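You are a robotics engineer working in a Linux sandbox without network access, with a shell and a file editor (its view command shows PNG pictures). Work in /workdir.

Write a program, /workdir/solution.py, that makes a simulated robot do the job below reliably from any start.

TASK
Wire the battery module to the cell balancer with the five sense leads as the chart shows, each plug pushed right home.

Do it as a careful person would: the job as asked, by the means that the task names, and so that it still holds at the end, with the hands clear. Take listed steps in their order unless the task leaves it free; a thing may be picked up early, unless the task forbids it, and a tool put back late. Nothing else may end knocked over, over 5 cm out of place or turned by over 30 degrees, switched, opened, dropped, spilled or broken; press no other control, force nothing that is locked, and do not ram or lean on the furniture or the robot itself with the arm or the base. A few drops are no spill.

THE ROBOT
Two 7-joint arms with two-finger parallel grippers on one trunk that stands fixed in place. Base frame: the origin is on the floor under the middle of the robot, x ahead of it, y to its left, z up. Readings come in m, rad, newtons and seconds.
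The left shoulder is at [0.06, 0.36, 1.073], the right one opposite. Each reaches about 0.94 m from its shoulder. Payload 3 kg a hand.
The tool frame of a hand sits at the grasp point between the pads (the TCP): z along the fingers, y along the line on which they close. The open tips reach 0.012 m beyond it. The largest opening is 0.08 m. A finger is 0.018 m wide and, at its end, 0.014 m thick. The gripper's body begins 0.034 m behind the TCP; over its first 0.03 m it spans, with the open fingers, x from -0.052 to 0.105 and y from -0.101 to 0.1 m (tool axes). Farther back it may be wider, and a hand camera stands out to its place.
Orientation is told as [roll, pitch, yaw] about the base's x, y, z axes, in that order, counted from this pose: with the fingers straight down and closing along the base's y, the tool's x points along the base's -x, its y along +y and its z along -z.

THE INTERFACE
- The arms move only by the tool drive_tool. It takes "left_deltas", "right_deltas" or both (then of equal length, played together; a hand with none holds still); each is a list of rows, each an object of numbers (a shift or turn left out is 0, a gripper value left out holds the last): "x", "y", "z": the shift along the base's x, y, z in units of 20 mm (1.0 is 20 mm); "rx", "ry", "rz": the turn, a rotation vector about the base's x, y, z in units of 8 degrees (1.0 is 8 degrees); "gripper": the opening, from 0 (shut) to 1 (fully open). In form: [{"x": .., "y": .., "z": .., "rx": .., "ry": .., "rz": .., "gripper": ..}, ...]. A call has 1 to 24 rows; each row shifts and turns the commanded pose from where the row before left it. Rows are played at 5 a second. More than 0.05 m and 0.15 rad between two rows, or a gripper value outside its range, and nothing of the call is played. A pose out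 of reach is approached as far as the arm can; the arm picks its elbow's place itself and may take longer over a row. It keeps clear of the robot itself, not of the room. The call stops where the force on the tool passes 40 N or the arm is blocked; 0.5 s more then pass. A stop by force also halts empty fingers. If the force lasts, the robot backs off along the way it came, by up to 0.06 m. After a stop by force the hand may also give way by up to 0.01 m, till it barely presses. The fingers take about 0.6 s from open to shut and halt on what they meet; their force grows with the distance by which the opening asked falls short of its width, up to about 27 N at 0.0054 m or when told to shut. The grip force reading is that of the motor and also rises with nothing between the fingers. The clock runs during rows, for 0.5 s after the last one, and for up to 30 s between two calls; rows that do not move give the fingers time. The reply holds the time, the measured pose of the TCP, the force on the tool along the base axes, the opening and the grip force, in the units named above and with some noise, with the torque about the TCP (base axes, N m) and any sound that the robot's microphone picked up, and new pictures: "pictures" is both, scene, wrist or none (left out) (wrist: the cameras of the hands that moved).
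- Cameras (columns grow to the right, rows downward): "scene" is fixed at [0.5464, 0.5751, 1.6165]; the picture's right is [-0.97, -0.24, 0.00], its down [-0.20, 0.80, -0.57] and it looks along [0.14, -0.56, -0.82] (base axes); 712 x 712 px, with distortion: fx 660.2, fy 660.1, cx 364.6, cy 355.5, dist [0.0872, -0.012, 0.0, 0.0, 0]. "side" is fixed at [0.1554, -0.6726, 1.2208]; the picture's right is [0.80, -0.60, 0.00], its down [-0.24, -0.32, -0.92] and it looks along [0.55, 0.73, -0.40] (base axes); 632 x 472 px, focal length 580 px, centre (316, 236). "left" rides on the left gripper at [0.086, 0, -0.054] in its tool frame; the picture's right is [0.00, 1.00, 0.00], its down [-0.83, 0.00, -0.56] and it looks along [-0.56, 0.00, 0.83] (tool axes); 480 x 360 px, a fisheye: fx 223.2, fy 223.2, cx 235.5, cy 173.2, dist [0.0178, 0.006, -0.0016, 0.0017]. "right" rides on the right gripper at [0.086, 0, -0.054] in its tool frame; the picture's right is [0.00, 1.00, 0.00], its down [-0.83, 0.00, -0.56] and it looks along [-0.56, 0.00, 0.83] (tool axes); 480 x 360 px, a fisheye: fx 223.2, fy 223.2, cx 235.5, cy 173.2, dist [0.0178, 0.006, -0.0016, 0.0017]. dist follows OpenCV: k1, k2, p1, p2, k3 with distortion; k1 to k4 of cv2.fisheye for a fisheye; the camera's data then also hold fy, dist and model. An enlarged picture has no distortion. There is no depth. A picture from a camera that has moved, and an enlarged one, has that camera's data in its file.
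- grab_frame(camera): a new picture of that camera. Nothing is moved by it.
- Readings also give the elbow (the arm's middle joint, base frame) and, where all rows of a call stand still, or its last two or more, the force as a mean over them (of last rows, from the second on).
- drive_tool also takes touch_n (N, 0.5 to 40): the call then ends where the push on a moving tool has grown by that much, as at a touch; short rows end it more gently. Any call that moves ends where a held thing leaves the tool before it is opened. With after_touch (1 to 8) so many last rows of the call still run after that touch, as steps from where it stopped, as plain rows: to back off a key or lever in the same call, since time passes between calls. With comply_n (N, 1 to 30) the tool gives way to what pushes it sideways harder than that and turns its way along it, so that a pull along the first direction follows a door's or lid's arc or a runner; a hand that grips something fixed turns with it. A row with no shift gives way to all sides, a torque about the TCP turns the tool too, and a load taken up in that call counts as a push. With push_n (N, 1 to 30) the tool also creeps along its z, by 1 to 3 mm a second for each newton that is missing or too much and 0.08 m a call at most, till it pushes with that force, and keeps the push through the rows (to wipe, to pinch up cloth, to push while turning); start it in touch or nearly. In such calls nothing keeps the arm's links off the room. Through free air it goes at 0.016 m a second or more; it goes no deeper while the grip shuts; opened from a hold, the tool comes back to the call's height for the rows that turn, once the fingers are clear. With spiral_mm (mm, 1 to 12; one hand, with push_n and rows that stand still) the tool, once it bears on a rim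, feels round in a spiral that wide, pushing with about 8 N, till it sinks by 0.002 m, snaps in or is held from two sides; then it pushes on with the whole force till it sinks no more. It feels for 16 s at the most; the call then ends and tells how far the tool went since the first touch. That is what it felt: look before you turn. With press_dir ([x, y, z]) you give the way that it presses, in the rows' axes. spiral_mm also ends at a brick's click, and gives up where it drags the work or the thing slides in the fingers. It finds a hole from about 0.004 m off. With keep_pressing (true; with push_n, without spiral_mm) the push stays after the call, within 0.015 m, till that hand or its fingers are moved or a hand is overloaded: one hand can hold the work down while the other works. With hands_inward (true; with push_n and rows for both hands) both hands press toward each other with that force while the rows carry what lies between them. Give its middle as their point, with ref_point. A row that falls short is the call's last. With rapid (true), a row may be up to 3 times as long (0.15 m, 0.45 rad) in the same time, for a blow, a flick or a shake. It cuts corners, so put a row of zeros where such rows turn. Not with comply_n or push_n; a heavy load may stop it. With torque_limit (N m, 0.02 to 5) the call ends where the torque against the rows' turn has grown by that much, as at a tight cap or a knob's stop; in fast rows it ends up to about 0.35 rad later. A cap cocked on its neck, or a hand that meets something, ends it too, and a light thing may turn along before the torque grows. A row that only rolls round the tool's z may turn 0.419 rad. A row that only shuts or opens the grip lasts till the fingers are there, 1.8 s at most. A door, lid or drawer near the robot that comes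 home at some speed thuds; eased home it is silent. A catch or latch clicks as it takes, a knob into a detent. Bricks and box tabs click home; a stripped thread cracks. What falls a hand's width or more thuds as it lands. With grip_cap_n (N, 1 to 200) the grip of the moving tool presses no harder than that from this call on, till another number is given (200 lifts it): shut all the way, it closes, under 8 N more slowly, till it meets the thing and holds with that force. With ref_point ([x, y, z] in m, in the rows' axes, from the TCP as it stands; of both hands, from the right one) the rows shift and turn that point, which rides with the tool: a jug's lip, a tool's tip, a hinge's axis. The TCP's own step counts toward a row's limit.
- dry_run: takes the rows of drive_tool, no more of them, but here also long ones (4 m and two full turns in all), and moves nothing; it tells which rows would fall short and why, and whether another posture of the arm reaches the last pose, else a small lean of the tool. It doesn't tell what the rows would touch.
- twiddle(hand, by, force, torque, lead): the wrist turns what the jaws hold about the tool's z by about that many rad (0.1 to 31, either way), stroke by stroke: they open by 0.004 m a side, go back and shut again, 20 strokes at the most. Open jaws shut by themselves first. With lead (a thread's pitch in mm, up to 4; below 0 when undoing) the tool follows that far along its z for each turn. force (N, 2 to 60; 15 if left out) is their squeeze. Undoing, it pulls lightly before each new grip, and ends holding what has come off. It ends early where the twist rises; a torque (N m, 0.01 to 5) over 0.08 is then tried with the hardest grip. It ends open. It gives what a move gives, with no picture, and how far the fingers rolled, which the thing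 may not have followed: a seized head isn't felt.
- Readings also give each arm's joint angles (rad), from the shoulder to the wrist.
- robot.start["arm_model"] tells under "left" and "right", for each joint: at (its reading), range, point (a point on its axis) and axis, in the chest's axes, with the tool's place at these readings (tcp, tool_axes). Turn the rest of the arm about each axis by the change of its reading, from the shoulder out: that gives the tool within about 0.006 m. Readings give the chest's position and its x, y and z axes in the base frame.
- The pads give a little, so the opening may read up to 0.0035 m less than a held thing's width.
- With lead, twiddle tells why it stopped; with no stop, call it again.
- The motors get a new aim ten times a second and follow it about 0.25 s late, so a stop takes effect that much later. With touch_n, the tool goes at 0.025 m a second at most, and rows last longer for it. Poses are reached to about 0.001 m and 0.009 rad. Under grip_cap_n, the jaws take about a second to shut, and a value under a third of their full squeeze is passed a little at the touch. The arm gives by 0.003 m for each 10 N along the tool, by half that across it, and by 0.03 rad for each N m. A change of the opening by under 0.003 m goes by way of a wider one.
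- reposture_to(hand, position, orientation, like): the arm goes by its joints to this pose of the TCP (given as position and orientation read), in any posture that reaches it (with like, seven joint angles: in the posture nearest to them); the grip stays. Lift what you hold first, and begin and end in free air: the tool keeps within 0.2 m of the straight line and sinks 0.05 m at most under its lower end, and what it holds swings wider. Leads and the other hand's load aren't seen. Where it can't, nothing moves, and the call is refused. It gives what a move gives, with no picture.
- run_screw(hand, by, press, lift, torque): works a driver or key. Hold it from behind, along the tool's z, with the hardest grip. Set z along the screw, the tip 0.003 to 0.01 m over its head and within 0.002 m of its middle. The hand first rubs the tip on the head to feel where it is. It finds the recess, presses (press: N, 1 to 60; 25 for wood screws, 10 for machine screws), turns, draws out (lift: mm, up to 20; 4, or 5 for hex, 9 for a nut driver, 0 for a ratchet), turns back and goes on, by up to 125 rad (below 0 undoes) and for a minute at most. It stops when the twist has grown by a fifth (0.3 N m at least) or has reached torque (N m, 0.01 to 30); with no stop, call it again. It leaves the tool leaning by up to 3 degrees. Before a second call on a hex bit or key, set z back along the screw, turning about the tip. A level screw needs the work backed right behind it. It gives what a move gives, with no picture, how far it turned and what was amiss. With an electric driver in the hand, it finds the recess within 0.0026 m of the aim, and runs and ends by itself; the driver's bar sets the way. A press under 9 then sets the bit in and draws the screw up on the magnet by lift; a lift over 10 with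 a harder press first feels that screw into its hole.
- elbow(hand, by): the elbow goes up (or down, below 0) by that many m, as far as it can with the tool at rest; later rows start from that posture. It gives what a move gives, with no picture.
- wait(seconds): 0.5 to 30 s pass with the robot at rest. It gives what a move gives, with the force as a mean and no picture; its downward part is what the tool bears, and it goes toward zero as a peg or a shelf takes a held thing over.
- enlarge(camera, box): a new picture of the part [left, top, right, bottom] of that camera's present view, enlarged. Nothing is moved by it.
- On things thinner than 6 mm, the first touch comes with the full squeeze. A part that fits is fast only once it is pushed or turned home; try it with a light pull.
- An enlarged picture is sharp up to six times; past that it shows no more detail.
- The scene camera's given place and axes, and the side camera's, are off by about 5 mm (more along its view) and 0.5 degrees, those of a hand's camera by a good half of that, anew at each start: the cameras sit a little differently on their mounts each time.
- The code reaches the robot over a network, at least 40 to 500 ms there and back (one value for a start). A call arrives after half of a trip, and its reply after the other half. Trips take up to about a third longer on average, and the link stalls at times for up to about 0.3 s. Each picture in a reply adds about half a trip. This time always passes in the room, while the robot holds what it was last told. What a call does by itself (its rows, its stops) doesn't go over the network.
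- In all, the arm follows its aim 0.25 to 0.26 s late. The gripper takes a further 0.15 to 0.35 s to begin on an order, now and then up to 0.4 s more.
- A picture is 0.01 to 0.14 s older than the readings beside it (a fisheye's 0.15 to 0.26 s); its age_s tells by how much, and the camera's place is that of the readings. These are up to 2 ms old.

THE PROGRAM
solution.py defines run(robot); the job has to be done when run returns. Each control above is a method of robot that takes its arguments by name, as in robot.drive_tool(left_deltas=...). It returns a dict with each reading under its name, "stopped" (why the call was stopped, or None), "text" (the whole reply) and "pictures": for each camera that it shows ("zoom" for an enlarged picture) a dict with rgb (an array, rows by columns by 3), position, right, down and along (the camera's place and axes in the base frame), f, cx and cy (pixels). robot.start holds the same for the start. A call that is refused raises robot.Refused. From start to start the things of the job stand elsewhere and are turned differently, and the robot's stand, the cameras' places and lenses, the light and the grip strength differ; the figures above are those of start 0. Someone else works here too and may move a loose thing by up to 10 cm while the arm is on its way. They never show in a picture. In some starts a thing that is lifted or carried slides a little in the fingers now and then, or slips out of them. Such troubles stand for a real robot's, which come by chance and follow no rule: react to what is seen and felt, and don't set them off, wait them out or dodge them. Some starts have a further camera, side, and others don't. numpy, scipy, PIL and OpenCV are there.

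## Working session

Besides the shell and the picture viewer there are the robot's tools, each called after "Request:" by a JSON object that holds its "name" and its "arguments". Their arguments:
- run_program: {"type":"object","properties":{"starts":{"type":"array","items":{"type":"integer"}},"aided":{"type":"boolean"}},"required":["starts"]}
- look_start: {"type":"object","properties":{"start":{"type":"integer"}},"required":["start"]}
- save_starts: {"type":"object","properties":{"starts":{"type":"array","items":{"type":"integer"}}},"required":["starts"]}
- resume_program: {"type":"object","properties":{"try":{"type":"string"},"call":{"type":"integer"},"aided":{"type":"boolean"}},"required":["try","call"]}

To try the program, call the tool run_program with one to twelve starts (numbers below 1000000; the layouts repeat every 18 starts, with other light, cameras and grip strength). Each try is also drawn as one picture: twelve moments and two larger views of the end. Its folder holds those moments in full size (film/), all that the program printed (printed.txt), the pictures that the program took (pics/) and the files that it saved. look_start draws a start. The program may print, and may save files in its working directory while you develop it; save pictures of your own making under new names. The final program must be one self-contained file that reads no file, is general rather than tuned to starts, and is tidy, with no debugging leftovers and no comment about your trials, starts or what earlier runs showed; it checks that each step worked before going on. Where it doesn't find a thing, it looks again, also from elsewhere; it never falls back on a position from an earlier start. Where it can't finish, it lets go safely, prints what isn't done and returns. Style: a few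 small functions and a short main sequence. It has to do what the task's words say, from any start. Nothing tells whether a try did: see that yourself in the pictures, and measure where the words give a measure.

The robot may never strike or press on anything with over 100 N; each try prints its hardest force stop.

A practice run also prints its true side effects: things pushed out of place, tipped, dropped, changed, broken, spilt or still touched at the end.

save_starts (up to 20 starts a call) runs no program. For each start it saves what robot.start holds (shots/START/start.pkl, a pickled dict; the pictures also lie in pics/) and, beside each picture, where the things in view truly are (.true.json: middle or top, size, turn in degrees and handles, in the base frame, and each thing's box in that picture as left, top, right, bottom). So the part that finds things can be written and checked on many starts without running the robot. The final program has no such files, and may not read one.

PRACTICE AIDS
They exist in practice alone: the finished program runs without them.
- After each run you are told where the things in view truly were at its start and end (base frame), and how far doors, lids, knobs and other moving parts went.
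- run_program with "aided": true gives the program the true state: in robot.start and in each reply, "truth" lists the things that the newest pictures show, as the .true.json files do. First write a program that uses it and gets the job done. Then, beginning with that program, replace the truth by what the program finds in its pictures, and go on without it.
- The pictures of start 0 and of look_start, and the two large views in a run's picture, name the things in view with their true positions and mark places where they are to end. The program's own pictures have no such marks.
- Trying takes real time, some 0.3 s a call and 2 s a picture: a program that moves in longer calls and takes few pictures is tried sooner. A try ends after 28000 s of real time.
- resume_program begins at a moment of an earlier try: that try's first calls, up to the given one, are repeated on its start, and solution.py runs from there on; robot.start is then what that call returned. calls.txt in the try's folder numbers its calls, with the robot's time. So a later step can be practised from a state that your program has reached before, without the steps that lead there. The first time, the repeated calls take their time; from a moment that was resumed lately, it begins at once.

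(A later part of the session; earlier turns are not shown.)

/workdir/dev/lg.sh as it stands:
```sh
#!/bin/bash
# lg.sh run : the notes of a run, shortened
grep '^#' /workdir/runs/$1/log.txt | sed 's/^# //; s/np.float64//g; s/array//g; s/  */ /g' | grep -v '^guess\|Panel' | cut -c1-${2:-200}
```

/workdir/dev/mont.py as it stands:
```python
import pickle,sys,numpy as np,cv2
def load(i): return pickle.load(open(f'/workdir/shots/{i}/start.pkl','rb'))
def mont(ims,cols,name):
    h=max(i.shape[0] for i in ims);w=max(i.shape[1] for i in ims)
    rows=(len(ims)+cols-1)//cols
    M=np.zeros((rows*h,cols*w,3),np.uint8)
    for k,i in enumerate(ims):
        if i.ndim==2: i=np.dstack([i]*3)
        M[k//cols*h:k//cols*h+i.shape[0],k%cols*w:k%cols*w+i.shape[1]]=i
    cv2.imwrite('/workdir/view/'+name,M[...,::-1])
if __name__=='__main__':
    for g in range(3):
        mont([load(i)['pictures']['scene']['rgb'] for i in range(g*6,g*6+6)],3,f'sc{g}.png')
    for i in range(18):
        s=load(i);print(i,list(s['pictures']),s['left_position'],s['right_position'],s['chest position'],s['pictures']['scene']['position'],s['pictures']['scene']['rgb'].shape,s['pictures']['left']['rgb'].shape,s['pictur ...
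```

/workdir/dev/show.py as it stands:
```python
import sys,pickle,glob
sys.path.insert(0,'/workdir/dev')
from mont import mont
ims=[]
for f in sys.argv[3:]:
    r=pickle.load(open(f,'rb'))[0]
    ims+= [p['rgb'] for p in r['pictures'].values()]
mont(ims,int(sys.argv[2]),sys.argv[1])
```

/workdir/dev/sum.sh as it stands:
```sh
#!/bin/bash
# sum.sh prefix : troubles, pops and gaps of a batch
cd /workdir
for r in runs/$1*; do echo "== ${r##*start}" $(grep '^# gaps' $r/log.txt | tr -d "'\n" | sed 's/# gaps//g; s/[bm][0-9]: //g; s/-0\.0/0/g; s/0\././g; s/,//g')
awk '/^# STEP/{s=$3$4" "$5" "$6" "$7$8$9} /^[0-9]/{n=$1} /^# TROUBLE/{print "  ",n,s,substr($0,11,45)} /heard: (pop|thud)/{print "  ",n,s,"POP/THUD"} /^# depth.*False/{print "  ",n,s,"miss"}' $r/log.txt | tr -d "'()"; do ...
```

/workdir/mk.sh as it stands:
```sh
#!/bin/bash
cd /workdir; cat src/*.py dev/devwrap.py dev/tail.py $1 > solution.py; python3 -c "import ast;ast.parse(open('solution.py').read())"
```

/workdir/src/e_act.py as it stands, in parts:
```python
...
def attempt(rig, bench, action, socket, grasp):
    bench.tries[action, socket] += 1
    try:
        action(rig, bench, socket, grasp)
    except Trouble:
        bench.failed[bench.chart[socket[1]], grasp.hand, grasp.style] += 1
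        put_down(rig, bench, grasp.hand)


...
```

```bash
cd /workdir; dev/sum.sh 024; grep -v '^# \(fit\|guess\|held\|ends\)' runs/024_start330/log.txt | grep -B10 -A8 -m1 'passed its limit at 52' | sed 's/ q \[[^]]*\]//' | cut -c1-170;  dev/lg.sh 024_start330 220 | grep 'STEP\|TROUB\|ends' | tail -32
```

```text
== 315 {-.4 .5 .0 0 .1} {-.2 .4 .1 0 .2}
   265 balancer,0 plug_in right 28,18.0,-0.005 a lead lies over the plug
== 323 {.1 .6 .0 0 0} {.0 0 .1 -.2 .2}
== 324 {0 .1 .2 .1 -.1} {.0 0 .1 .0 0}
   271 balancer,0 plug_in right 0,18.0,-0.005 a lead lies over the plug
== 325 {-.1 .4 0 .0 .1} {0 .1 .3 0 .2}
== 326 {-.1 .6 -.1 .3 .4} {-.1 .1 .0 0 .3}
== 327 {.1 .3 .3 0 -.1} {-.1 .0 .2 0 .2}
== 328 {.1 .4 .2 0 0} {-.1 .3 .2 0 .1}
   318 balancer,0 shift left 28,18.0,-0.005 a lead lies over the plug
== 329 {0 .4 .2 0 .1} {0 .0 .3 0 .3}
== 330 {-.1 .5 .0 1.0} {-.2 .0 .0 14.2} {-.1 .3 .2 .0} {-.1 .0 .1 .1} {-.1 .4 0 .1 .1} {0 0 .1 .0 .3}
   154 balancer,0 plug_in left 0,18.0,-0.005 there is no room for the hand at the plug
   166 balancer,3 plug_in right 0,18.0,-0.005 a lead lies over the plug
   257 module,0 plug_in left -15,18.0,-0.005 a lead lies over the plug
   297 module,0 plug_in left -28,18.0,-0.005 POP/THUD
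   297 module,0 plug_in left -28,18.0,-0.005 the left hand did not reach its place stoppe
   360 balancer,4 haul right 0,18.0,-0.005 POP/THUD
== 331 {-.2 .6 0 .1 .7} {-.1 .0 .3 0 .4} {-.1 .9 0 .2 .2} {0 .1 .2 0 .2}
   250 balancer,0 shift left -15,-32,0.004 something lies under the fingers
   262 balancer,0 shift left 165,27,0.004 a lead lies over the plug
== 332 {.1 .3 .0 -.1 0} {-.3 .0 .2 .0 0}
== 333 {0 .4 .3 -.1 .0} {0 .0 0 .1 .1}
287 575.7 drive l 9 [0.6146, 0.265, 0.8679] [0.1, -9.9, 46.9] F [-0.6, -0.5, 0.2] w 0.037
288 enlarge left [95, 54, 231, 190]
289 577.0 drive r 3 [0.5886, -0.1351, 0.9274] [0.1, -10.1, 0.0] F [-0.5, 0.1, -0.8] w 0.0333
290 579.6 drive l 10 [0.6593, 0.2234, 0.8376] [-0.2, -17.9, 47.0] F [0.0, -0.5, 0.3] w 0.037
291 enlarge left [148, 40, 321, 214]
292 583.0 drive l 9 [0.66, 0.224, 0.7752] [0.3, -18.2, 46.3] F [0.5, -0.1, 0.0] w 0.037
293 583.9 drive l 2 [0.6589, 0.2236, 0.7784] [-0.4, -18.4, 46.5] F [-0.5, -0.2, 1.0] w 0.037
294 585.2 drive l 1 [0.6593, 0.2245, 0.7604] [-0.4, -18.4, 46.5] F [0.7, 0.2, -0.3] w 0.037
295 586.4 drive l 1 [0.6595, 0.2242, 0.7601] [-0.4, -18.4, 46.5] F [0.1, -0.4, 0.0] w 0.0112
296 587.5 drive l 3 [0.6551, 0.2139, 0.8197] [-0.3, -18.3, 46.5] F [0.5, 0.4, -0.8] w 0.0112
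297 591.4 drive l 20 [0.6467, 0.3228, 0.8394] [-1.3, 1.2, 14.5] F [0.3, -4.3, -1.2] w 0.0114 heard: pop stops so far: 1, the hardest at 52 N stopped in row 15 (left hand)
# TROUBLE the left hand did not reach its place (stopped in row 15 (left hand): the force on the tool passed its limit at 52 N (the readings are from after the stop); the
298 595.6 drive l 4 [0.6411, 0.3243, 0.7667] [-0.2, 1.2, 14.6] F [1.0, -3.2, -0.4] w 0.0114 stops so far: 1, the hardest at 52 N stopped in row 4 (left hand): the force o
299 597.1 drive l 1 [0.6412, 0.3247, 0.7669] [-0.2, 1.2, 14.6] F [0.4, -1.1, 0.3] w 0.0226 stops so far: 1, the hardest at 52 N
300 598.0 drive l 2 [0.6404, 0.3251, 0.8163] [0.3, 1.2, 14.7] F [0.8, -1.4, -0.4] w 0.0227 stops so far: 1, the hardest at 52 N
301 600.1 drive r 7 [0.5867, -0.3342, 0.9269] [0.2, -10.1, 0.0] F [0.6, -0.3, -0.1] w 0.0333 stops so far: 1, the hardest at 52 N
302 605.4 drive l 24 [0.7168, 0.0974, 0.9339] [0.5, 0.3, 72.2] F [0.0, 0.0, 0.4] w 0.0223 stops so far: 1, the hardest at 52 N
303 607.8 drive l 9 [0.7423, 0.0261, 0.9655] [0.4, 0.3, 90.2] F [0.2, -0.9, 0.0] w 0.0223 stops so far: 1, the hardest at 52 N
304 enlarge left [188, 9, 255, 208]
ends m0(120,-176,64)0/0.04 b0(183,-381,-71)0 m1(128,151,85)0 m2(180,137,97)0 m3(201,52,90)0 b3(201,-187,-90)0/0.02 m4(122,37,78)0
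STEP ('balancer', 0) plug_in left (0, 18.0, -0.005)
TROUBLE there is no room for the hand at the plug
ends m0(120,-176,64)15/0.05 b0(183,-381,-71)15 m1(128,151,85)0 m2(181,137,97)0 m3(201,52,90)0 b3(201,-187,-90)0 m4(122,37,78)0
STEP ('balancer', 3) plug_in right (0, 18.0, -0.005)
TROUBLE a lead lies over the plug
ends m0(120,-176,64)15/0.05 b0(183,-381,-71)15 m1(128,151,84)0 m2(181,137,97)0 m3(201,52,91)0 b3(201,-187,-90)15 m4(122,37,78)0
STEP ('module', 4) plug_in left (0, 18.0, -0.005)
ends m0(110,-178,77)-15 b0(183,-381,-71)15 m1(128,151,85)0 m2(181,137,97)0 m3(201,52,90)0 b3(201,-187,-89)15/0.02
STEP ('module', 3) plug_in left (0, 18.0, -0.005)
ends m0(110,-178,77)-15 b0(183,-383,-67)15 m1(128,151,85)0 m2(181,137,97)0 b3(200,-161,-92)15
STEP ('module', 2) plug_in left (0, 18.0, -0.005)
ends m0(109,-177,75)-15 b0(184,-381,-68)15 m1(128,151,85)0 b3(200,-160,-92)15
STEP ('module', 1) plug_in left (0, 18.0, -0.005)
ends m0(110,-177,76)-15 b0(184,-381,-68)15 b3(200,-160,-92)15
STEP ('module', 0) plug_in left (-15, 18.0, -0.005)
TROUBLE a lead lies over the plug
ends m0(109,-177,74)-28 b0(184,-381,-67)15 b3(199,-160,-92)15
STEP ('balancer', 0) plug_in left (15, 18.0, -0.005)
ends m0(109,-177,75)-28 b3(200,-160,-92)15
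STEP ('module', 0) plug_in left (-28, 18.0, -0.005)
TROUBLE the left hand did not reach its place (stopped in row 15 (left hand): the force on the tool passed its limit at 52 N (the readings are from after the stop); the commanded pose is now the measured one)
ends m0(114,-70,15)15/0.20 b3(196,-22,-85)15 m4(54,40,-5)Xh
STEP ('balancer', 3) plug_in right (15, 18.0, -0.005)
ends m0(114,-70,14)15/0.21 m4(54,40,-5)Xh
STEP ('module', 0) plug_in left (15, 18.0, -0.005)
ends m4(47,41,-9)Xh
STEP ('balancer', 4) haul right (0, 18.0, -0.005)
ends m4(212,-160,66)0 b4(126,-326,-65)0
STEP ('balancer', 4) plug_in right (0, 18.0, -0.005)
ends m4(212,-161,45)0
STEP ('module', 4) plug_in left (0, 18.0, -0.005)
```

```bash
cd /workdir; ls runs/024_start330/p28*.pkl; python3 dev/show.py a.png 3 runs/024_start330/p{285,288,291}.pkl; grep -A3 '^291 ' runs/024_start330/log.txt | cut -c1-200;  grep -A3 '^242 ' runs/023_start315/log.txt | cut -c1-200
```

```text
runs/024_start330/p285.pkl
runs/024_start330/p286.pkl
runs/024_start330/p288.pkl
291 enlarge left [148, 40, 321, 214]
# fit black[661.8 228.  747.5] y74.4 p0.4 r-4 c0.05 m0.16
# guess black[661.4 228.4 747.5] y75.0 p0.1 r-2 c0.00 m0.15
292 583.0 drive l 9 [0.66, 0.224, 0.7752] [0.3, -18.2, 46.3] F [0.5, -0.1, 0.0] w 0.037 q [0.2, 0.7, 0.1, 2.0, -0.8, 0.5, 1.7]
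242 enlarge left [166, 141, 309, 285]
# fit red[643.9 267.  749.6] y95.2 p1.3 r1 c0.01 m0.10
# guess red[645.2 266.6 748.9] y95.1 p0.1 r-2 c0.24 m0.18
243 512.0 drive l 6 [0.6421, 0.2706, 0.7779] [0.3, 30.7, 123.2] F [-0.4, 0.3, -0.3] w 0.0371 q [-0.4, 0.7, 0.5, 2.1, 0.9, 0.1, 1.3] stops so far: 1, the hardest at 40 N
```

View /workdir/view/a.png

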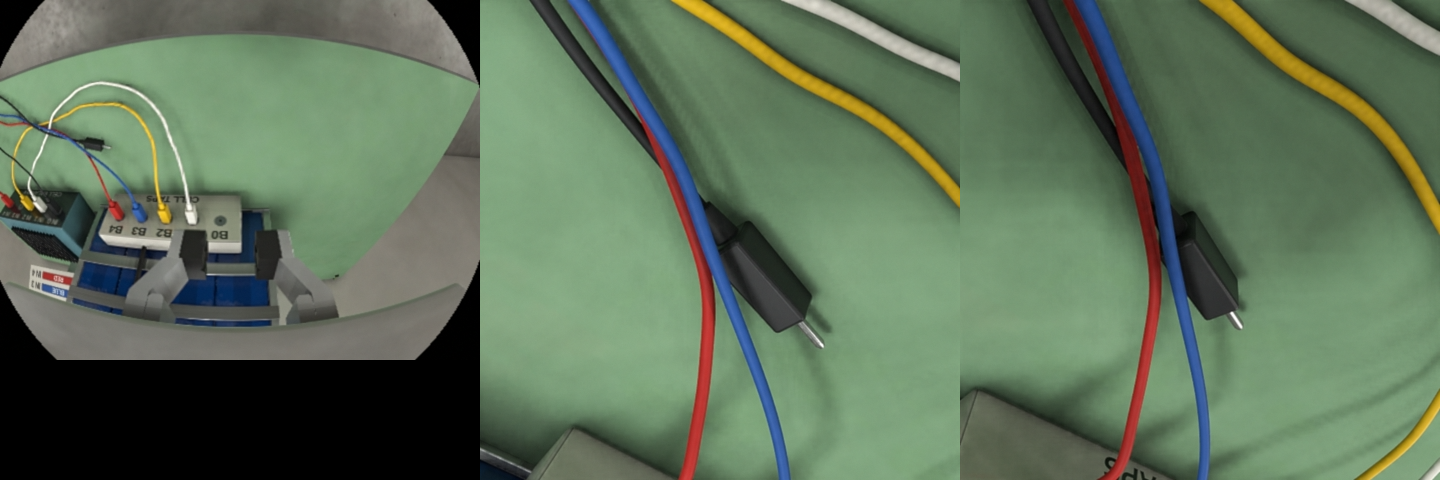

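```bash
cd /workdir; grep enlarge runs/024_start327/log.txt | sed -n 7p; n=$(grep enlarge runs/024_start327/log.txt | sed -n 7p | cut -d' ' -f1); python3 - <<E
import pickle,cv2
r=pickle.load(open('runs/024_start327/p%03d.pkl'%$n,'rb'))[0]
im=list(r['pictures'].values())[0]['rgb'][::-1,::-1,::-1]
cv2.imwrite('view/a.png',cv2.resize(im,None,fx=1.6,fy=1.6,interpolation=cv2.INTER_CUBIC))
E
python3 - <<'E'
p='/workdir/src/e_act.py'; s=open(p).read()
s=s.replace('''        action(rig, bench, socket, grasp)
    except Trouble:
''','''        action(rig, bench, socket, grasp)
    except (Trouble, rig.robot.Refused):
''')
open(p,'w').write(s)
E
cat dev/devwrap.py | head -40
```

```text
14 enlarge right [125, 57, 366, 299]

import pickle, time
class Spy:
    """Development only: logs every call and keeps the pictures."""
    def __init__(s, robot):
        s._r = robot; s.start = robot.start; s.Refused = robot.Refused; s.n = 0; s.tag = ''; s.truth = None; s.last = robot.start
        s.count = Counter(); s.log = open('log.txt', 'w')
    def note(s, *a):
        s.log.write(' '.join(str(x) for x in a) + '\n'); s.log.flush()
    def __getattr__(s, name):
        f = getattr(s._r, name)
        def call(**kw):
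            r = f(**kw); s.n += 1
            if 'left_position' in r: s.last = r
            if r.get('pictures'): s.truth = r.get('truth')
            if r.get('pictures'):
                pickle.dump((r, s.last), open(f'p{s.n:03d}.pkl', 'wb')); s.note(s.n, name, kw.get('camera'), kw.get('box'))
            elif 'left_position' in r:
                hs = [h for h in HANDS if h + '_deltas' in kw] or HANDS
                extra = [l for l in r['text'].split('\n') if not l.startswith(('left', 'right', 'chest', 'time_s'))]
                for h in hs:
                    o = np.degrees(r[h + '_orientation']).round(1)
                    s.note(s.n, r['time_s'], name[:5], h[0], len(kw.get(h + '_deltas', [])), r[h + '_position'], o.tolist(), 'F', r[h + '_contact_force'], 'w', r[h + '_gripper_width'], 'q', np.round(r[h + '_joint angles'], 1).tolist(), *extra)
            else: s.note(s.n, name, r['text'].replace('\n', ' | '))
            return r
        return call
np.set_printoptions(precision=4, suppress=True, linewidth=200)
```

View /workdir/view/a.png

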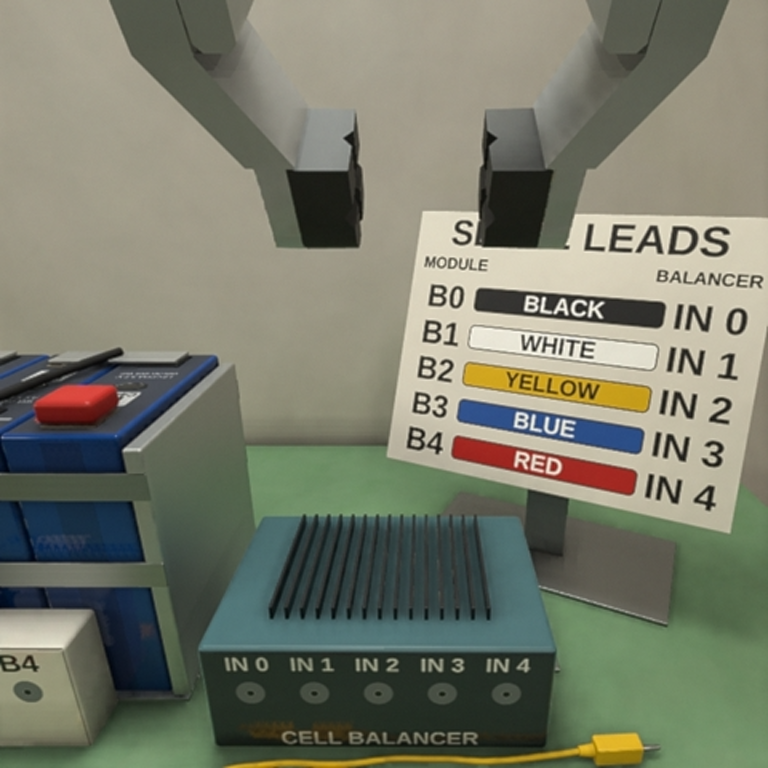

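```bash
cd /workdir; ./mk.sh; df -h . | tail -1
```

```text
/dev/vda        252G   11G   71G  13% /
```

Request:
{"name": "run_program", "arguments": {"starts": [334,335,336,337,338,339,340,341,342,343,344,345]}}

```text
start 334: the program ran to its end; ended at 516 s after 259 calls; force stops 0; side effects: none; picture: runs/025_start334/film.png
truly, at the start (base frame, m): black sense lead middle [0.667, 0.211, 0.742]; black plug middle [0.661, 0.483, 0.747], turned -179.0 degrees; black plug middle [0.672, -0.061, 0.747], turned -179.0 degrees; white sense lead middle [0.598, 0.189, 0.742]; white plug middle [0.621, 0.46, 0.747], turned 175.0 degrees; white plug middle [0.574, -0.082, 0.747], turned 175.0 degrees; yellow sense lead middle [0.732, 0.183, 0.742]; yellow plug middle [0.741, 0.452, 0.747], turned -178.0 degrees; yellow plug middle [0.726, -0.087, 0.747], turned 178.0 degrees; blue sense lead middle [0.625, 0.105, 0.742]; blue plug middle [0.632, 0.377, 0.747], turned 178.0 degrees; blue plug middle [0.618, -0.167, 0.747], turned 178.0 degrees; red sense lead middle [0.704, -0.024, 0.743]; red plug middle [0.751, 0.234, 0.747], turned 153.0 degrees; red plug middle [0.691, -0.292, 0.747], turned 174.0 degrees
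truly, at the end (base frame, m): black sense lead middle [0.643, 0.211, 0.755]; black plug middle [0.76, 0.355, 0.79], turned 90.0 degrees; black plug middle [0.76, 0.055, 0.79], turned -90.0 degrees; white sense lead middle [0.637, 0.168, 0.762]; white plug middle [0.76, 0.315, 0.79], turned 90.0 degrees; white plug middle [0.76, 0.015, 0.79], turned -90.0 degrees; yellow sense lead middle [0.65, 0.146, 0.757]; yellow plug middle [0.76, 0.275, 0.79], turned 90.0 degrees; yellow plug middle [0.76, -0.025, 0.79], turned -90.0 degrees; blue sense lead middle [0.638, 0.087, 0.761]; blue plug middle [0.76, 0.235, 0.79], turned 90.0 degrees; blue plug middle [0.76, -0.065, 0.79], turned -90.0 degrees; red sense lead middle [0.647, 0.02, 0.759]; red plug middle [0.76, 0.195, 0.79], turned 90.0 degrees; red plug middle [0.76, -0.105, 0.79], turned -90.0 degrees
All five leads are plugged in.
{'shift': 4, 'plug_in': 10}

start 335: the program ran to its end; ended at 581 s after 259 calls; force stops 0; side effects: none; picture: runs/025_start335/film.png
truly, at the start (base frame, m): black sense lead middle [0.659, 0.222, 0.742]; black plug middle [0.666, 0.494, 0.747], turned 179.0 degrees; black plug middle [0.649, -0.049, 0.747], turned 176.0 degrees; white sense lead middle [0.593, 0.163, 0.742]; white plug middle [0.619, 0.432, 0.747], turned 175.0 degrees; white plug middle [0.57, -0.107, 0.747], turned 176.0 degrees; yellow sense lead middle [0.747, 0.089, 0.742]; yellow plug middle [0.738, 0.361, 0.747], turned -178.0 degrees; yellow plug middle [0.757, -0.183, 0.747], turned -178.0 degrees; blue sense lead middle [0.588, 0.018, 0.743]; blue plug middle [0.568, 0.281, 0.747], turned 165.0 degrees; blue plug middle [0.612, -0.25, 0.747], turned -173.0 degrees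; red sense lead middle [0.674, 0.121, 0.742]; red plug middle [0.694, 0.393, 0.747], turned 175.0 degrees; red plug middle [0.65, -0.149, 0.747], turned 167.0 degrees
truly, at the end (base frame, m): black sense lead middle [0.647, 0.194, 0.757]; black plug middle [0.76, 0.355, 0.79], turned 90.0 degrees; black plug middle [0.76, 0.055, 0.79], turned -90.0 degrees; white sense lead middle [0.637, 0.165, 0.762]; white plug middle [0.76, 0.315, 0.79], turned 90.0 degrees; white plug middle [0.76, 0.015, 0.79], turned -90.0 degrees; yellow sense lead middle [0.641, 0.108, 0.759]; yellow plug middle [0.76, 0.275, 0.79], turned 90.0 degrees; yellow plug middle [0.76, -0.025, 0.79], turned -90.0 degrees; blue sense lead middle [0.637, 0.075, 0.762]; blue plug middle [0.76, 0.235, 0.79], turned 90.0 degrees; blue plug middle [0.76, -0.065, 0.79], turned -90.0 degrees; red sense lead middle [0.658, 0.08, 0.757]; red plug middle [0.76, 0.195, 0.79], turned 90.0 degrees; red plug middle [0.76, -0.105, 0.79], turned 163.0 degrees
All five leads are plugged in.
{'shift': 3, 'plug_in': 10}

start 336: the program ran to its end; ended at 1104 s after 455 calls; force stops 1, the hardest at 50 N; side effects: none; picture: runs/025_start336/film.png
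truly, at the start (base frame, m): black sense lead middle [0.642, 0.247, 0.742]; black plug middle [0.645, 0.519, 0.747], turned 179.0 degrees; black plug middle [0.638, -0.025, 0.747], turned 179.0 degrees; white sense lead middle [0.578, 0.148, 0.742]; white plug middle [0.583, 0.419, 0.747], turned 179.0 degrees; white plug middle [0.57, -0.123, 0.747], turned 180.0 degrees; yellow sense lead middle [0.714, 0.227, 0.742]; yellow plug middle [0.686, 0.498, 0.747], turned -174.0 degrees; yellow plug middle [0.741, -0.043, 0.747], turned -174.0 degrees; blue sense lead middle [0.58, 0.05, 0.743]; blue plug middle [0.563, 0.318, 0.747], turned 172.0 degrees; blue plug middle [0.582, -0.216, 0.747], turned 165.0 degrees; red sense lead middle [0.685, 0.128, 0.743]; red plug middle [0.607, 0.387, 0.747], turned -151.0 degrees; red plug middle [0.736, -0.139, 0.747], turned -170.0 degrees; wiring chart middle [1.058, -0.065, 0.902], turned -91.0 degrees
truly, at the end (base frame, m): black sense lead middle [0.64, 0.243, 0.763]; black plug middle [0.76, 0.405, 0.79], turned 90.0 degrees; black plug middle [0.76, 0.105, 0.79], turned 92.0 degrees; white sense lead middle [0.642, 0.199, 0.766]; white plug middle [0.76, 0.365, 0.79], turned 90.0 degrees; white plug middle [0.76, 0.065, 0.79], turned -91.0 degrees; yellow sense lead middle [0.644, 0.196, 0.757]; yellow plug middle [0.76, 0.325, 0.79], turned 90.0 degrees; yellow plug middle [0.76, 0.025, 0.79], turned -87.0 degrees; blue sense lead middle [0.702, 0.101, 0.796]; blue plug middle [0.76, 0.285, 0.79], turned 90.0 degrees; blue plug middle [0.76, -0.015, 0.79], turned -90.0 degrees; red sense lead middle [0.645, 0.106, 0.767]; red plug middle [0.76, 0.245, 0.79], turned 90.0 degrees; red plug middle [0.76, -0.055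, 0.79], turned -90.0 degrees
All five leads are plugged in.
{'shift': 2, 'haul': 1, 'plug_in': 13, 'trouble': 5, 'press': 5}

start 337: the program ran to its end; ended at 673 s after 325 calls; force stops 0; side effects: none; picture: runs/025_start337/film.png
truly, at the start (base frame, m): black sense lead middle [0.674, 0.227, 0.742]; black plug middle [0.689, 0.499, 0.747], turned 177.0 degrees; black plug middle [0.659, -0.044, 0.747], turned 177.0 degrees; white sense lead middle [0.605, 0.236, 0.742]; white plug middle [0.606, 0.508, 0.747], turned 180.0 degrees; white plug middle [0.603, -0.036, 0.747], turned 180.0 degrees; yellow sense lead middle [0.76, 0.226, 0.742]; yellow plug middle [0.771, 0.498, 0.747], turned 178.0 degrees; yellow plug middle [0.75, -0.046, 0.747], turned 177.0 degrees; blue sense lead middle [0.746, 0.01, 0.743]; blue plug middle [0.734, 0.281, 0.747], turned -169.0 degrees; blue plug middle [0.757, -0.261, 0.747], turned -177.0 degrees; red sense lead middle [0.736, 0.145, 0.742]; red plug middle [0.754, 0.416, 0.747], turned 178.0 degrees; red plug middle [0.713, -0.125, 0.747], turned 176.0 degrees; wiring chart middle [1.006, -0.128, 0.902], turned -108.0 degrees
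truly, at the end (base frame, m): black sense lead middle [0.669, 0.225, 0.762]; black plug middle [0.76, 0.355, 0.79], turned -67.0 degrees; black plug middle [0.76, 0.055, 0.79], turned -91.0 degrees; white sense lead middle [0.637, 0.169, 0.76]; white plug middle [0.76, 0.315, 0.79], turned 90.0 degrees; white plug middle [0.76, 0.015, 0.79], turned -90.0 degrees; yellow sense lead middle [0.661, 0.16, 0.766]; yellow plug middle [0.76, 0.275, 0.79], turned 90.0 degrees; yellow plug middle [0.76, -0.025, 0.79], turned 90.0 degrees; blue sense lead middle [0.641, 0.063, 0.763]; blue plug middle [0.76, 0.235, 0.79], turned 85.0 degrees; blue plug middle [0.76, -0.065, 0.79], turned -146.0 degrees; red sense lead middle [0.649, 0.071, 0.759]; red plug middle [0.76, 0.195, 0.79], turned 90.0 degrees; red plug middle [0.76, -0.105, 0.79], turned -90.0 degrees
All five leads are plugged in.
{'shift': 4, 'haul': 2, 'plug_in': 10, 'press': 1}

start 338: the program ran to its end; ended at 495 s after 253 calls; force stops 0; side effects: none; picture: runs/025_start338/film.png
truly, at the start (base frame, m): black sense lead middle [0.699, 0.123, 0.743]; black plug middle [0.762, 0.387, 0.747], turned 168.0 degrees; black plug middle [0.652, -0.144, 0.747], turned 173.0 degrees; white sense lead middle [0.574, 0.109, 0.742]; white plug middle [0.579, 0.381, 0.747], turned 179.0 degrees; white plug middle [0.568, -0.163, 0.747], turned 179.0 degrees; yellow sense lead middle [0.721, 0.13, 0.742]; yellow plug middle [0.701, 0.401, 0.747], turned -175.0 degrees; yellow plug middle [0.745, -0.141, 0.747], turned -175.0 degrees; blue sense lead middle [0.609, 0.039, 0.742]; blue plug middle [0.618, 0.311, 0.747], turned 178.0 degrees; blue plug middle [0.599, -0.233, 0.747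], turned 178.0 degrees; red sense lead middle [0.692, 0.004, 0.743]; red plug middle [0.687, 0.274, 0.747], turned -178.0 degrees; red plug middle [0.702, -0.266, 0.747], turned -179.0 degrees; wiring chart middle [0.996, -0.197, 0.902], turned -96.0 degrees
truly, at the end (base frame, m): black sense lead middle [0.652, 0.136, 0.757]; black plug middle [0.76, 0.305, 0.79], turned 90.0 degrees; black plug middle [0.76, 0.005, 0.79], turned -90.0 degrees; white sense lead middle [0.637, 0.114, 0.762]; white plug middle [0.76, 0.265, 0.79], turned 90.0 degrees; white plug middle [0.76, -0.035, 0.79], turned -90.0 degrees; yellow sense lead middle [0.661, 0.111, 0.759]; yellow plug middle [0.76, 0.225, 0.79], turned 90.0 degrees; yellow plug middle [0.76, -0.075, 0.79], turned -103.0 degrees; blue sense lead middle [0.637, 0.036, 0.761]; blue plug middle [0.76, 0.185, 0.79], turned 90.0 degrees; blue plug middle [0.76, -0.115, 0.79], turned -90.0 degrees; red sense lead middle [0.655, -0.005, 0.757]; red plug middle [0.76, 0.145, 0.79], turned 90.0 degrees; red plug middle [0.76, -0.155, 0.79], turned -90.0 degrees
All five leads are plugged in.
{'shift': 2, 'haul': 1, 'plug_in': 10}

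start 339: the program ran to its end; ended at 534 s after 269 calls; force stops 0; side effects: none; picture: runs/025_start339/film.png
truly, at the start (base frame, m): black sense lead middle [0.76, 0.234, 0.742]; black plug middle [0.782, 0.505, 0.747], turned 174.0 degrees; black plug middle [0.741, -0.038, 0.747], turned 176.0 degrees; white sense lead middle [0.575, 0.093, 0.742]; white plug middle [0.564, 0.364, 0.747], turned -178.0 degrees; white plug middle [0.587, -0.179, 0.747], turned -178.0 degrees; yellow sense lead middle [0.723, 0.114, 0.742]; yellow plug middle [0.726, 0.386, 0.747], turned 179.0 degrees; yellow plug middle [0.719, -0.158, 0.747], turned 179.0 degrees; blue sense lead middle [0.639, 0.175, 0.742]; blue plug middle [0.605, 0.445, 0.747], turned -173.0 degrees; blue plug middle [0.672, -0.095, 0.747], turned -173.0 degrees; red sense lead middle [0.7, 0.041, 0.742]; red plug middle [0.698, 0.313, 0.747], turned -180.0 degrees; red plug middle [0.702, -0.231, 0.747], turned -180.0 degrees
truly, at the end (base frame, m): black sense lead middle [0.653, 0.23, 0.759]; black plug middle [0.76, 0.355, 0.79], turned -112.0 degrees; black plug middle [0.76, 0.055, 0.79], turned -11.0 degrees; white sense lead middle [0.638, 0.157, 0.761]; white plug middle [0.76, 0.315, 0.79], turned 90.0 degrees; white plug middle [0.76, 0.015, 0.79], turned -90.0 degrees; yellow sense lead middle [0.64, 0.116, 0.759]; yellow plug middle [0.76, 0.275, 0.79], turned 90.0 degrees; yellow plug middle [0.76, -0.025, 0.79], turned -90.0 degrees; blue sense lead middle [0.639, 0.095, 0.759]; blue plug middle [0.76, 0.235, 0.79], turned 90.0 degrees; blue plug middle [0.76, -0.065, 0.79], turned -90.0 degrees; red sense lead middle [0.652, 0.047, 0.757]; red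 plug middle [0.76, 0.195, 0.79], turned 90.0 degrees; red plug middle [0.76, -0.105, 0.79], turned -91.0 degrees
All five leads are plugged in.
{'shift': 3, 'haul': 1, 'plug_in': 10}

start 340: the program ran to its end; ended at 636 s after 285 calls; force stops 0; side effects: none; picture: runs/025_start340/film.png
truly, at the start (base frame, m): black sense lead middle [0.651, -0.017, 0.742]; black plug middle [0.648, 0.255, 0.747], turned -179.0 degrees; black plug middle [0.653, -0.289, 0.747], turned -180.0 degrees; white sense lead middle [0.575, 0.094, 0.742]; white plug middle [0.588, 0.365, 0.747], turned 177.0 degrees; white plug middle [0.562, -0.178, 0.747], turned 177.0 degrees; yellow sense lead middle [0.702, 0.094, 0.742]; yellow plug middle [0.692, 0.365, 0.747], turned -177.0 degrees; yellow plug middle [0.715, -0.177, 0.747], turned -178.0 degrees; blue sense lead middle [0.625, 0.081, 0.742]; blue plug middle [0.641, 0.352, 0.747], turned 177.0 degrees; blue plug middle [0.609, -0.191, 0.747], turned 177.0 degrees; red sense lead middle [0.681, 0.012, 0.743]; red plug middle [0.709, 0.276, 0.747], turned -179.0 degrees; red plug middle [0.692, -0.254, 0.747], turned 176.0 degrees; wiring chart middle [1.024, -0.194, 0.902], turned -89.0 degrees
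truly, at the end (base frame, m): black sense lead middle [0.657, 0.066, 0.76]; black plug middle [0.76, 0.255, 0.79], turned -49.0 degrees; black plug middle [0.76, -0.045, 0.79], turned -90.0 degrees; white sense lead middle [0.637, 0.063, 0.762]; white plug middle [0.76, 0.215, 0.79], turned 90.0 degrees; white plug middle [0.76, -0.085, 0.79], turned -90.0 degrees; yellow sense lead middle [0.664, 0.057, 0.766]; yellow plug middle [0.76, 0.175, 0.79], turned -46.0 degrees; yellow plug middle [0.76, -0.125, 0.79], turned -90.0 degrees; blue sense lead middle [0.642, 0.003, 0.76]; blue plug middle [0.76, 0.135, 0.79], turned 90.0 degrees; blue plug middle [0.76, -0.165, 0.79], turned -80.0 degrees; red sense lead middle [0.646, -0.027, 0.762]; red plug middle [0.76, 0.095, 0.79], turned 90.0 degrees; red plug middle [0.76, -0.205, 0.79], turned -91.0 degrees
All five leads are plugged in.
{'shift': 5, 'plug_in': 10}

start 341: the program ran to its end; ended at 830 s after 357 calls; force stops 0; side effects: none; picture: runs/025_start341/film.png
truly, at the start (base frame, m): black sense lead middle [0.645, 0.266, 0.742]; black plug middle [0.635, 0.538, 0.747], turned -178.0 degrees; black plug middle [0.655, -0.006, 0.747], turned -178.0 degrees; white sense lead middle [0.576, 0.313, 0.742]; white plug middle [0.587, 0.585, 0.747], turned 178.0 degrees; white plug middle [0.566, 0.041, 0.747], turned 178.0 degrees; yellow sense lead middle [0.714, 0.271, 0.742]; yellow plug middle [0.707, 0.543, 0.747], turned -174.0 degrees; yellow plug middle [0.722, 0.0, 0.747], turned -179.0 degrees; blue sense lead middle [0.676, 0.116, 0.742]; blue plug middle [0.669, 0.388, 0.747], turned -179.0 degrees; blue plug middle [0.683, -0.156, 0.747], turned -179.0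 degrees; red sense lead middle [0.73, 0.14, 0.744]; red plug middle [0.648, 0.396, 0.748], turned -155.0 degrees; red plug middle [0.77, -0.128, 0.747], turned -173.0 degrees
truly, at the end (base frame, m): black sense lead middle [0.664, 0.274, 0.758]; black plug middle [0.76, 0.455, 0.79], turned 90.0 degrees; black plug middle [0.76, 0.155, 0.79], turned -90.0 degrees; white sense lead middle [0.638, 0.261, 0.76]; white plug middle [0.76, 0.415, 0.79], turned 90.0 degrees; white plug middle [0.76, 0.115, 0.79], turned -90.0 degrees; yellow sense lead middle [0.647, 0.224, 0.76]; yellow plug middle [0.76, 0.375, 0.79], turned 90.0 degrees; yellow plug middle [0.76, 0.075, 0.79], turned -90.0 degrees; blue sense lead middle [0.658, 0.151, 0.757]; blue plug middle [0.76, 0.334, 0.79], turned 135.0 degrees; blue plug middle [0.76, 0.035, 0.79], turned -90.0 degrees; red sense lead middle [0.645, 0.142, 0.757]; red plug middle [0.76, 0.295, 0.79], turned 90.0 degrees; red plug middle [0.76, -0.005, 0.79], turned -90.0 degrees
All five leads are plugged in.
{'shift': 4, 'haul': 1, 'plug_in': 11, 'trouble': 1, 'press': 1}

start 342: the program ran to its end; ended at 859 s after 352 calls; force stops 0; side effects: none; picture: runs/025_start342/film.png
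truly, at the start (base frame, m): black sense lead middle [0.662, 0.114, 0.743]; black plug middle [0.657, 0.385, 0.747], turned -178.0 degrees; black plug middle [0.722, -0.144, 0.752], turned -148.0 degrees; white sense lead middle [0.569, -0.016, 0.742]; white plug middle [0.562, 0.255, 0.747], turned -179.0 degrees; white plug middle [0.575, -0.288, 0.747], turned -179.0 degrees; yellow sense lead middle [0.726, 0.069, 0.742]; yellow plug middle [0.731, 0.341, 0.747], turned 179.0 degrees; yellow plug middle [0.72, -0.203, 0.747], turned 179.0 degrees; blue sense lead middle [0.663, -0.123, 0.742]; blue plug middle [0.625, 0.147, 0.747], turned -172.0 degrees; blue plug middle [0.701, -0.392, 0.747], turned -172.0 degrees; red sense lead middle [0.674, -0.02, 0.743]; red plug middle [0.693, 0.249, 0.747], turned 175.0 degrees; red plug middle [0.646, -0.287, 0.747], turned 175.0 degrees
truly, at the end (base frame, m): black sense lead middle [0.643, 0.094, 0.758]; black plug middle [0.76, 0.255, 0.79], turned 90.0 degrees; black plug middle [0.76, -0.045, 0.79], turned -90.0 degrees; white sense lead middle [0.638, 0.071, 0.76]; white plug middle [0.76, 0.215, 0.79], turned 90.0 degrees; white plug middle [0.76, -0.085, 0.79], turned -90.0 degrees; yellow sense lead middle [0.639, 0.033, 0.759]; yellow plug middle [0.76, 0.175, 0.79], turned 90.0 degrees; yellow plug middle [0.76, -0.125, 0.79], turned -90.0 degrees; blue sense lead middle [0.647, -0.036, 0.757]; blue plug middle [0.76, 0.135, 0.79], turned -96.0 degrees; blue plug middle [0.76, -0.165, 0.79], turned -90.0 degrees; red sense lead middle [0.65, -0.044, 0.76]; red plug middle [0.76, 0.095, 0.79], turned 90.0 degrees; red plug middle [0.76, -0.205, 0.79], turned -90.0 degrees
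All five leads are plugged in.
{'shift': 4, 'plug_in': 13, 'trouble': 3}

start 343: the program ran to its end; ended at 640 s after 295 calls; force stops 0; side effects: none; picture: runs/025_start343/film.png
truly, at the start (base frame, m): black sense lead middle [0.713, 0.302, 0.742]; black plug middle [0.77, 0.568, 0.747], turned 168.0 degrees; black plug middle [0.655, 0.036, 0.747], turned 168.0 degrees; white sense lead middle [0.592, 0.32, 0.742]; white plug middle [0.593, 0.588, 0.747], turned -180.0 degrees; white plug middle [0.592, 0.062, 0.747], turned 155.0 degrees; yellow sense lead middle [0.757, 0.173, 0.742]; yellow plug middle [0.716, 0.441, 0.747], turned -164.0 degrees; yellow plug middle [0.776, -0.098, 0.747], turned -176.0 degrees; blue sense lead middle [0.568, 0.229, 0.743]; blue plug middle [0.613, 0.493, 0.747], turned 175.0 degrees; blue plug middle [0.566, -0.035, 0.747], turned 180.0 degrees; red sense lead middle [0.703, 0.057, 0.743]; red plug middle [0.708, 0.329, 0.747], turned -179.0 degrees; red plug middle [0.677, -0.213, 0.747], turned 173.0 degrees
truly, at the end (base frame, m): black sense lead middle [0.645, 0.293, 0.756]; black plug middle [0.76, 0.455, 0.79], turned 90.0 degrees; black plug middle [0.76, 0.155, 0.79], turned -90.0 degrees; white sense lead middle [0.637, 0.265, 0.761]; white plug middle [0.76, 0.415, 0.79], turned 90.0 degrees; white plug middle [0.76, 0.115, 0.79], turned -90.0 degrees; yellow sense lead middle [0.654, 0.196, 0.758]; yellow plug middle [0.76, 0.375, 0.79], turned 90.0 degrees; yellow plug middle [0.76, 0.075, 0.79], turned -90.0 degrees; blue sense lead middle [0.637, 0.187, 0.76]; blue plug middle [0.76, 0.335, 0.79], turned 90.0 degrees; blue plug middle [0.76, 0.035, 0.79], turned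 -90.0 degrees; red sense lead middle [0.648, 0.128, 0.757]; red plug middle [0.76, 0.295, 0.79], turned 90.0 degrees; red plug middle [0.76, -0.005, 0.79], turned -90.0 degrees
All five leads are plugged in.
{'shift': 4, 'plug_in': 10, 'press': 1}

start 344: the program ran to its end; ended at 978 s after 436 calls; force stops 0; side effects: none; picture: runs/025_start344/film.png
truly, at the start (base frame, m): black sense lead middle [0.643, 0.286, 0.742]; black plug middle [0.627, 0.555, 0.747], turned 175.0 degrees; black plug middle [0.666, 0.017, 0.747], turned -176.0 degrees; white sense lead middle [0.651, 0.327, 0.743]; white plug middle [0.681, 0.597, 0.747], turned 170.0 degrees; white plug middle [0.593, 0.064, 0.749], turned 162.0 degrees; yellow sense lead middle [0.741, 0.315, 0.742]; yellow plug middle [0.77, 0.585, 0.747], turned 174.0 degrees; yellow plug middle [0.712, 0.044, 0.747], turned 174.0 degrees; blue sense lead middle [0.593, 0.229, 0.742]; blue plug middle [0.597, 0.499, 0.747], turned -179.0 degrees; blue plug middle [0.601, -0.042, 0.747], turned 176.0 degrees; red sense lead middle [0.697, 0.215, 0.742]; red plug middle [0.708, 0.487, 0.747], turned 178.0 degrees; red plug middle [0.686, -0.056, 0.747], turned 178.0 degrees
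truly, at the end (base frame, m): black sense lead middle [0.65, 0.284, 0.755]; black plug middle [0.76, 0.455, 0.79], turned 90.0 degrees; black plug middle [0.76, 0.155, 0.79], turned -90.0 degrees; white sense lead middle [0.653, 0.253, 0.759]; white plug middle [0.76, 0.415, 0.79], turned 90.0 degrees; white plug middle [0.76, 0.115, 0.79], turned -90.0 degrees; yellow sense lead middle [0.658, 0.25, 0.759]; yellow plug middle [0.76, 0.375, 0.79], turned 154.0 degrees; yellow plug middle [0.76, 0.075, 0.79], turned -100.0 degrees; blue sense lead middle [0.66, 0.189, 0.759]; blue plug middle [0.76, 0.335, 0.79], turned 90.0 degrees; blue plug middle [0.76, 0.035, 0.79], turned -90.0 degrees; red sense lead middle [0.663, 0.138, 0.773]; red plug middle [0.76, 0.294, 0.79], turned 91.0 degrees; red plug middle [0.76, -0.005, 0.79], turned -90.0 degrees
All five leads are plugged in.
{'shift': 5, 'plug_in': 18, 'trouble': 7, 'haul': 1}

start 345: the program ran to its end; ended at 518 s after 253 calls; force stops 0; side effects: none; picture: runs/025_start345/film.png
truly, at the start (base frame, m): black sense lead middle [0.662, 0.159, 0.743]; black plug middle [0.684, 0.427, 0.747], turned 174.0 degrees; black plug middle [0.638, -0.109, 0.747], turned 176.0 degrees; white sense lead middle [0.615, 0.253, 0.742]; white plug middle [0.637, 0.524, 0.747], turned 175.0 degrees; white plug middle [0.592, -0.018, 0.747], turned 175.0 degrees; yellow sense lead middle [0.754, 0.091, 0.742]; yellow plug middle [0.74, 0.363, 0.747], turned -177.0 degrees; yellow plug middle [0.769, -0.18, 0.747], turned -177.0 degrees; blue sense lead middle [0.628, 0.084, 0.743]; blue plug middle [0.639, 0.355, 0.747], turned 178.0 degrees; blue plug middle [0.618, -0.186, 0.747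], turned 172.0 degrees; red sense lead middle [0.633, -0.008, 0.742]; red plug middle [0.69, 0.257, 0.747], turned 170.0 degrees; red plug middle [0.576, -0.274, 0.747], turned 168.0 degrees; wiring chart middle [0.994, -0.177, 0.902], turned -115.0 degrees
truly, at the end (base frame, m): black sense lead middle [0.653, 0.175, 0.763]; black plug middle [0.76, 0.355, 0.79], turned 90.0 degrees; black plug middle [0.76, 0.055, 0.79], turned -90.0 degrees; white sense lead middle [0.638, 0.173, 0.759]; white plug middle [0.76, 0.315, 0.79], turned 90.0 degrees; white plug middle [0.76, 0.015, 0.79], turned 131.0 degrees; yellow sense lead middle [0.653, 0.094, 0.765]; yellow plug middle [0.76, 0.275, 0.79], turned -79.0 degrees; yellow plug middle [0.76, -0.025, 0.79], turned -86.0 degrees; blue sense lead middle [0.651, 0.082, 0.761]; blue plug middle [0.76, 0.235, 0.79], turned 90.0 degrees; blue plug middle [0.76, -0.065, 0.79], turned -90.0 degrees; red sense lead middle [0.643, 0.025, 0.76]; red plug middle [0.76, 0.195, 0.79], turned 90.0 degrees; red plug middle [0.76, -0.105, 0.79], turned -90.0 degrees
All five leads are plugged in.
{'shift': 2, 'haul': 1, 'plug_in': 10}
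```

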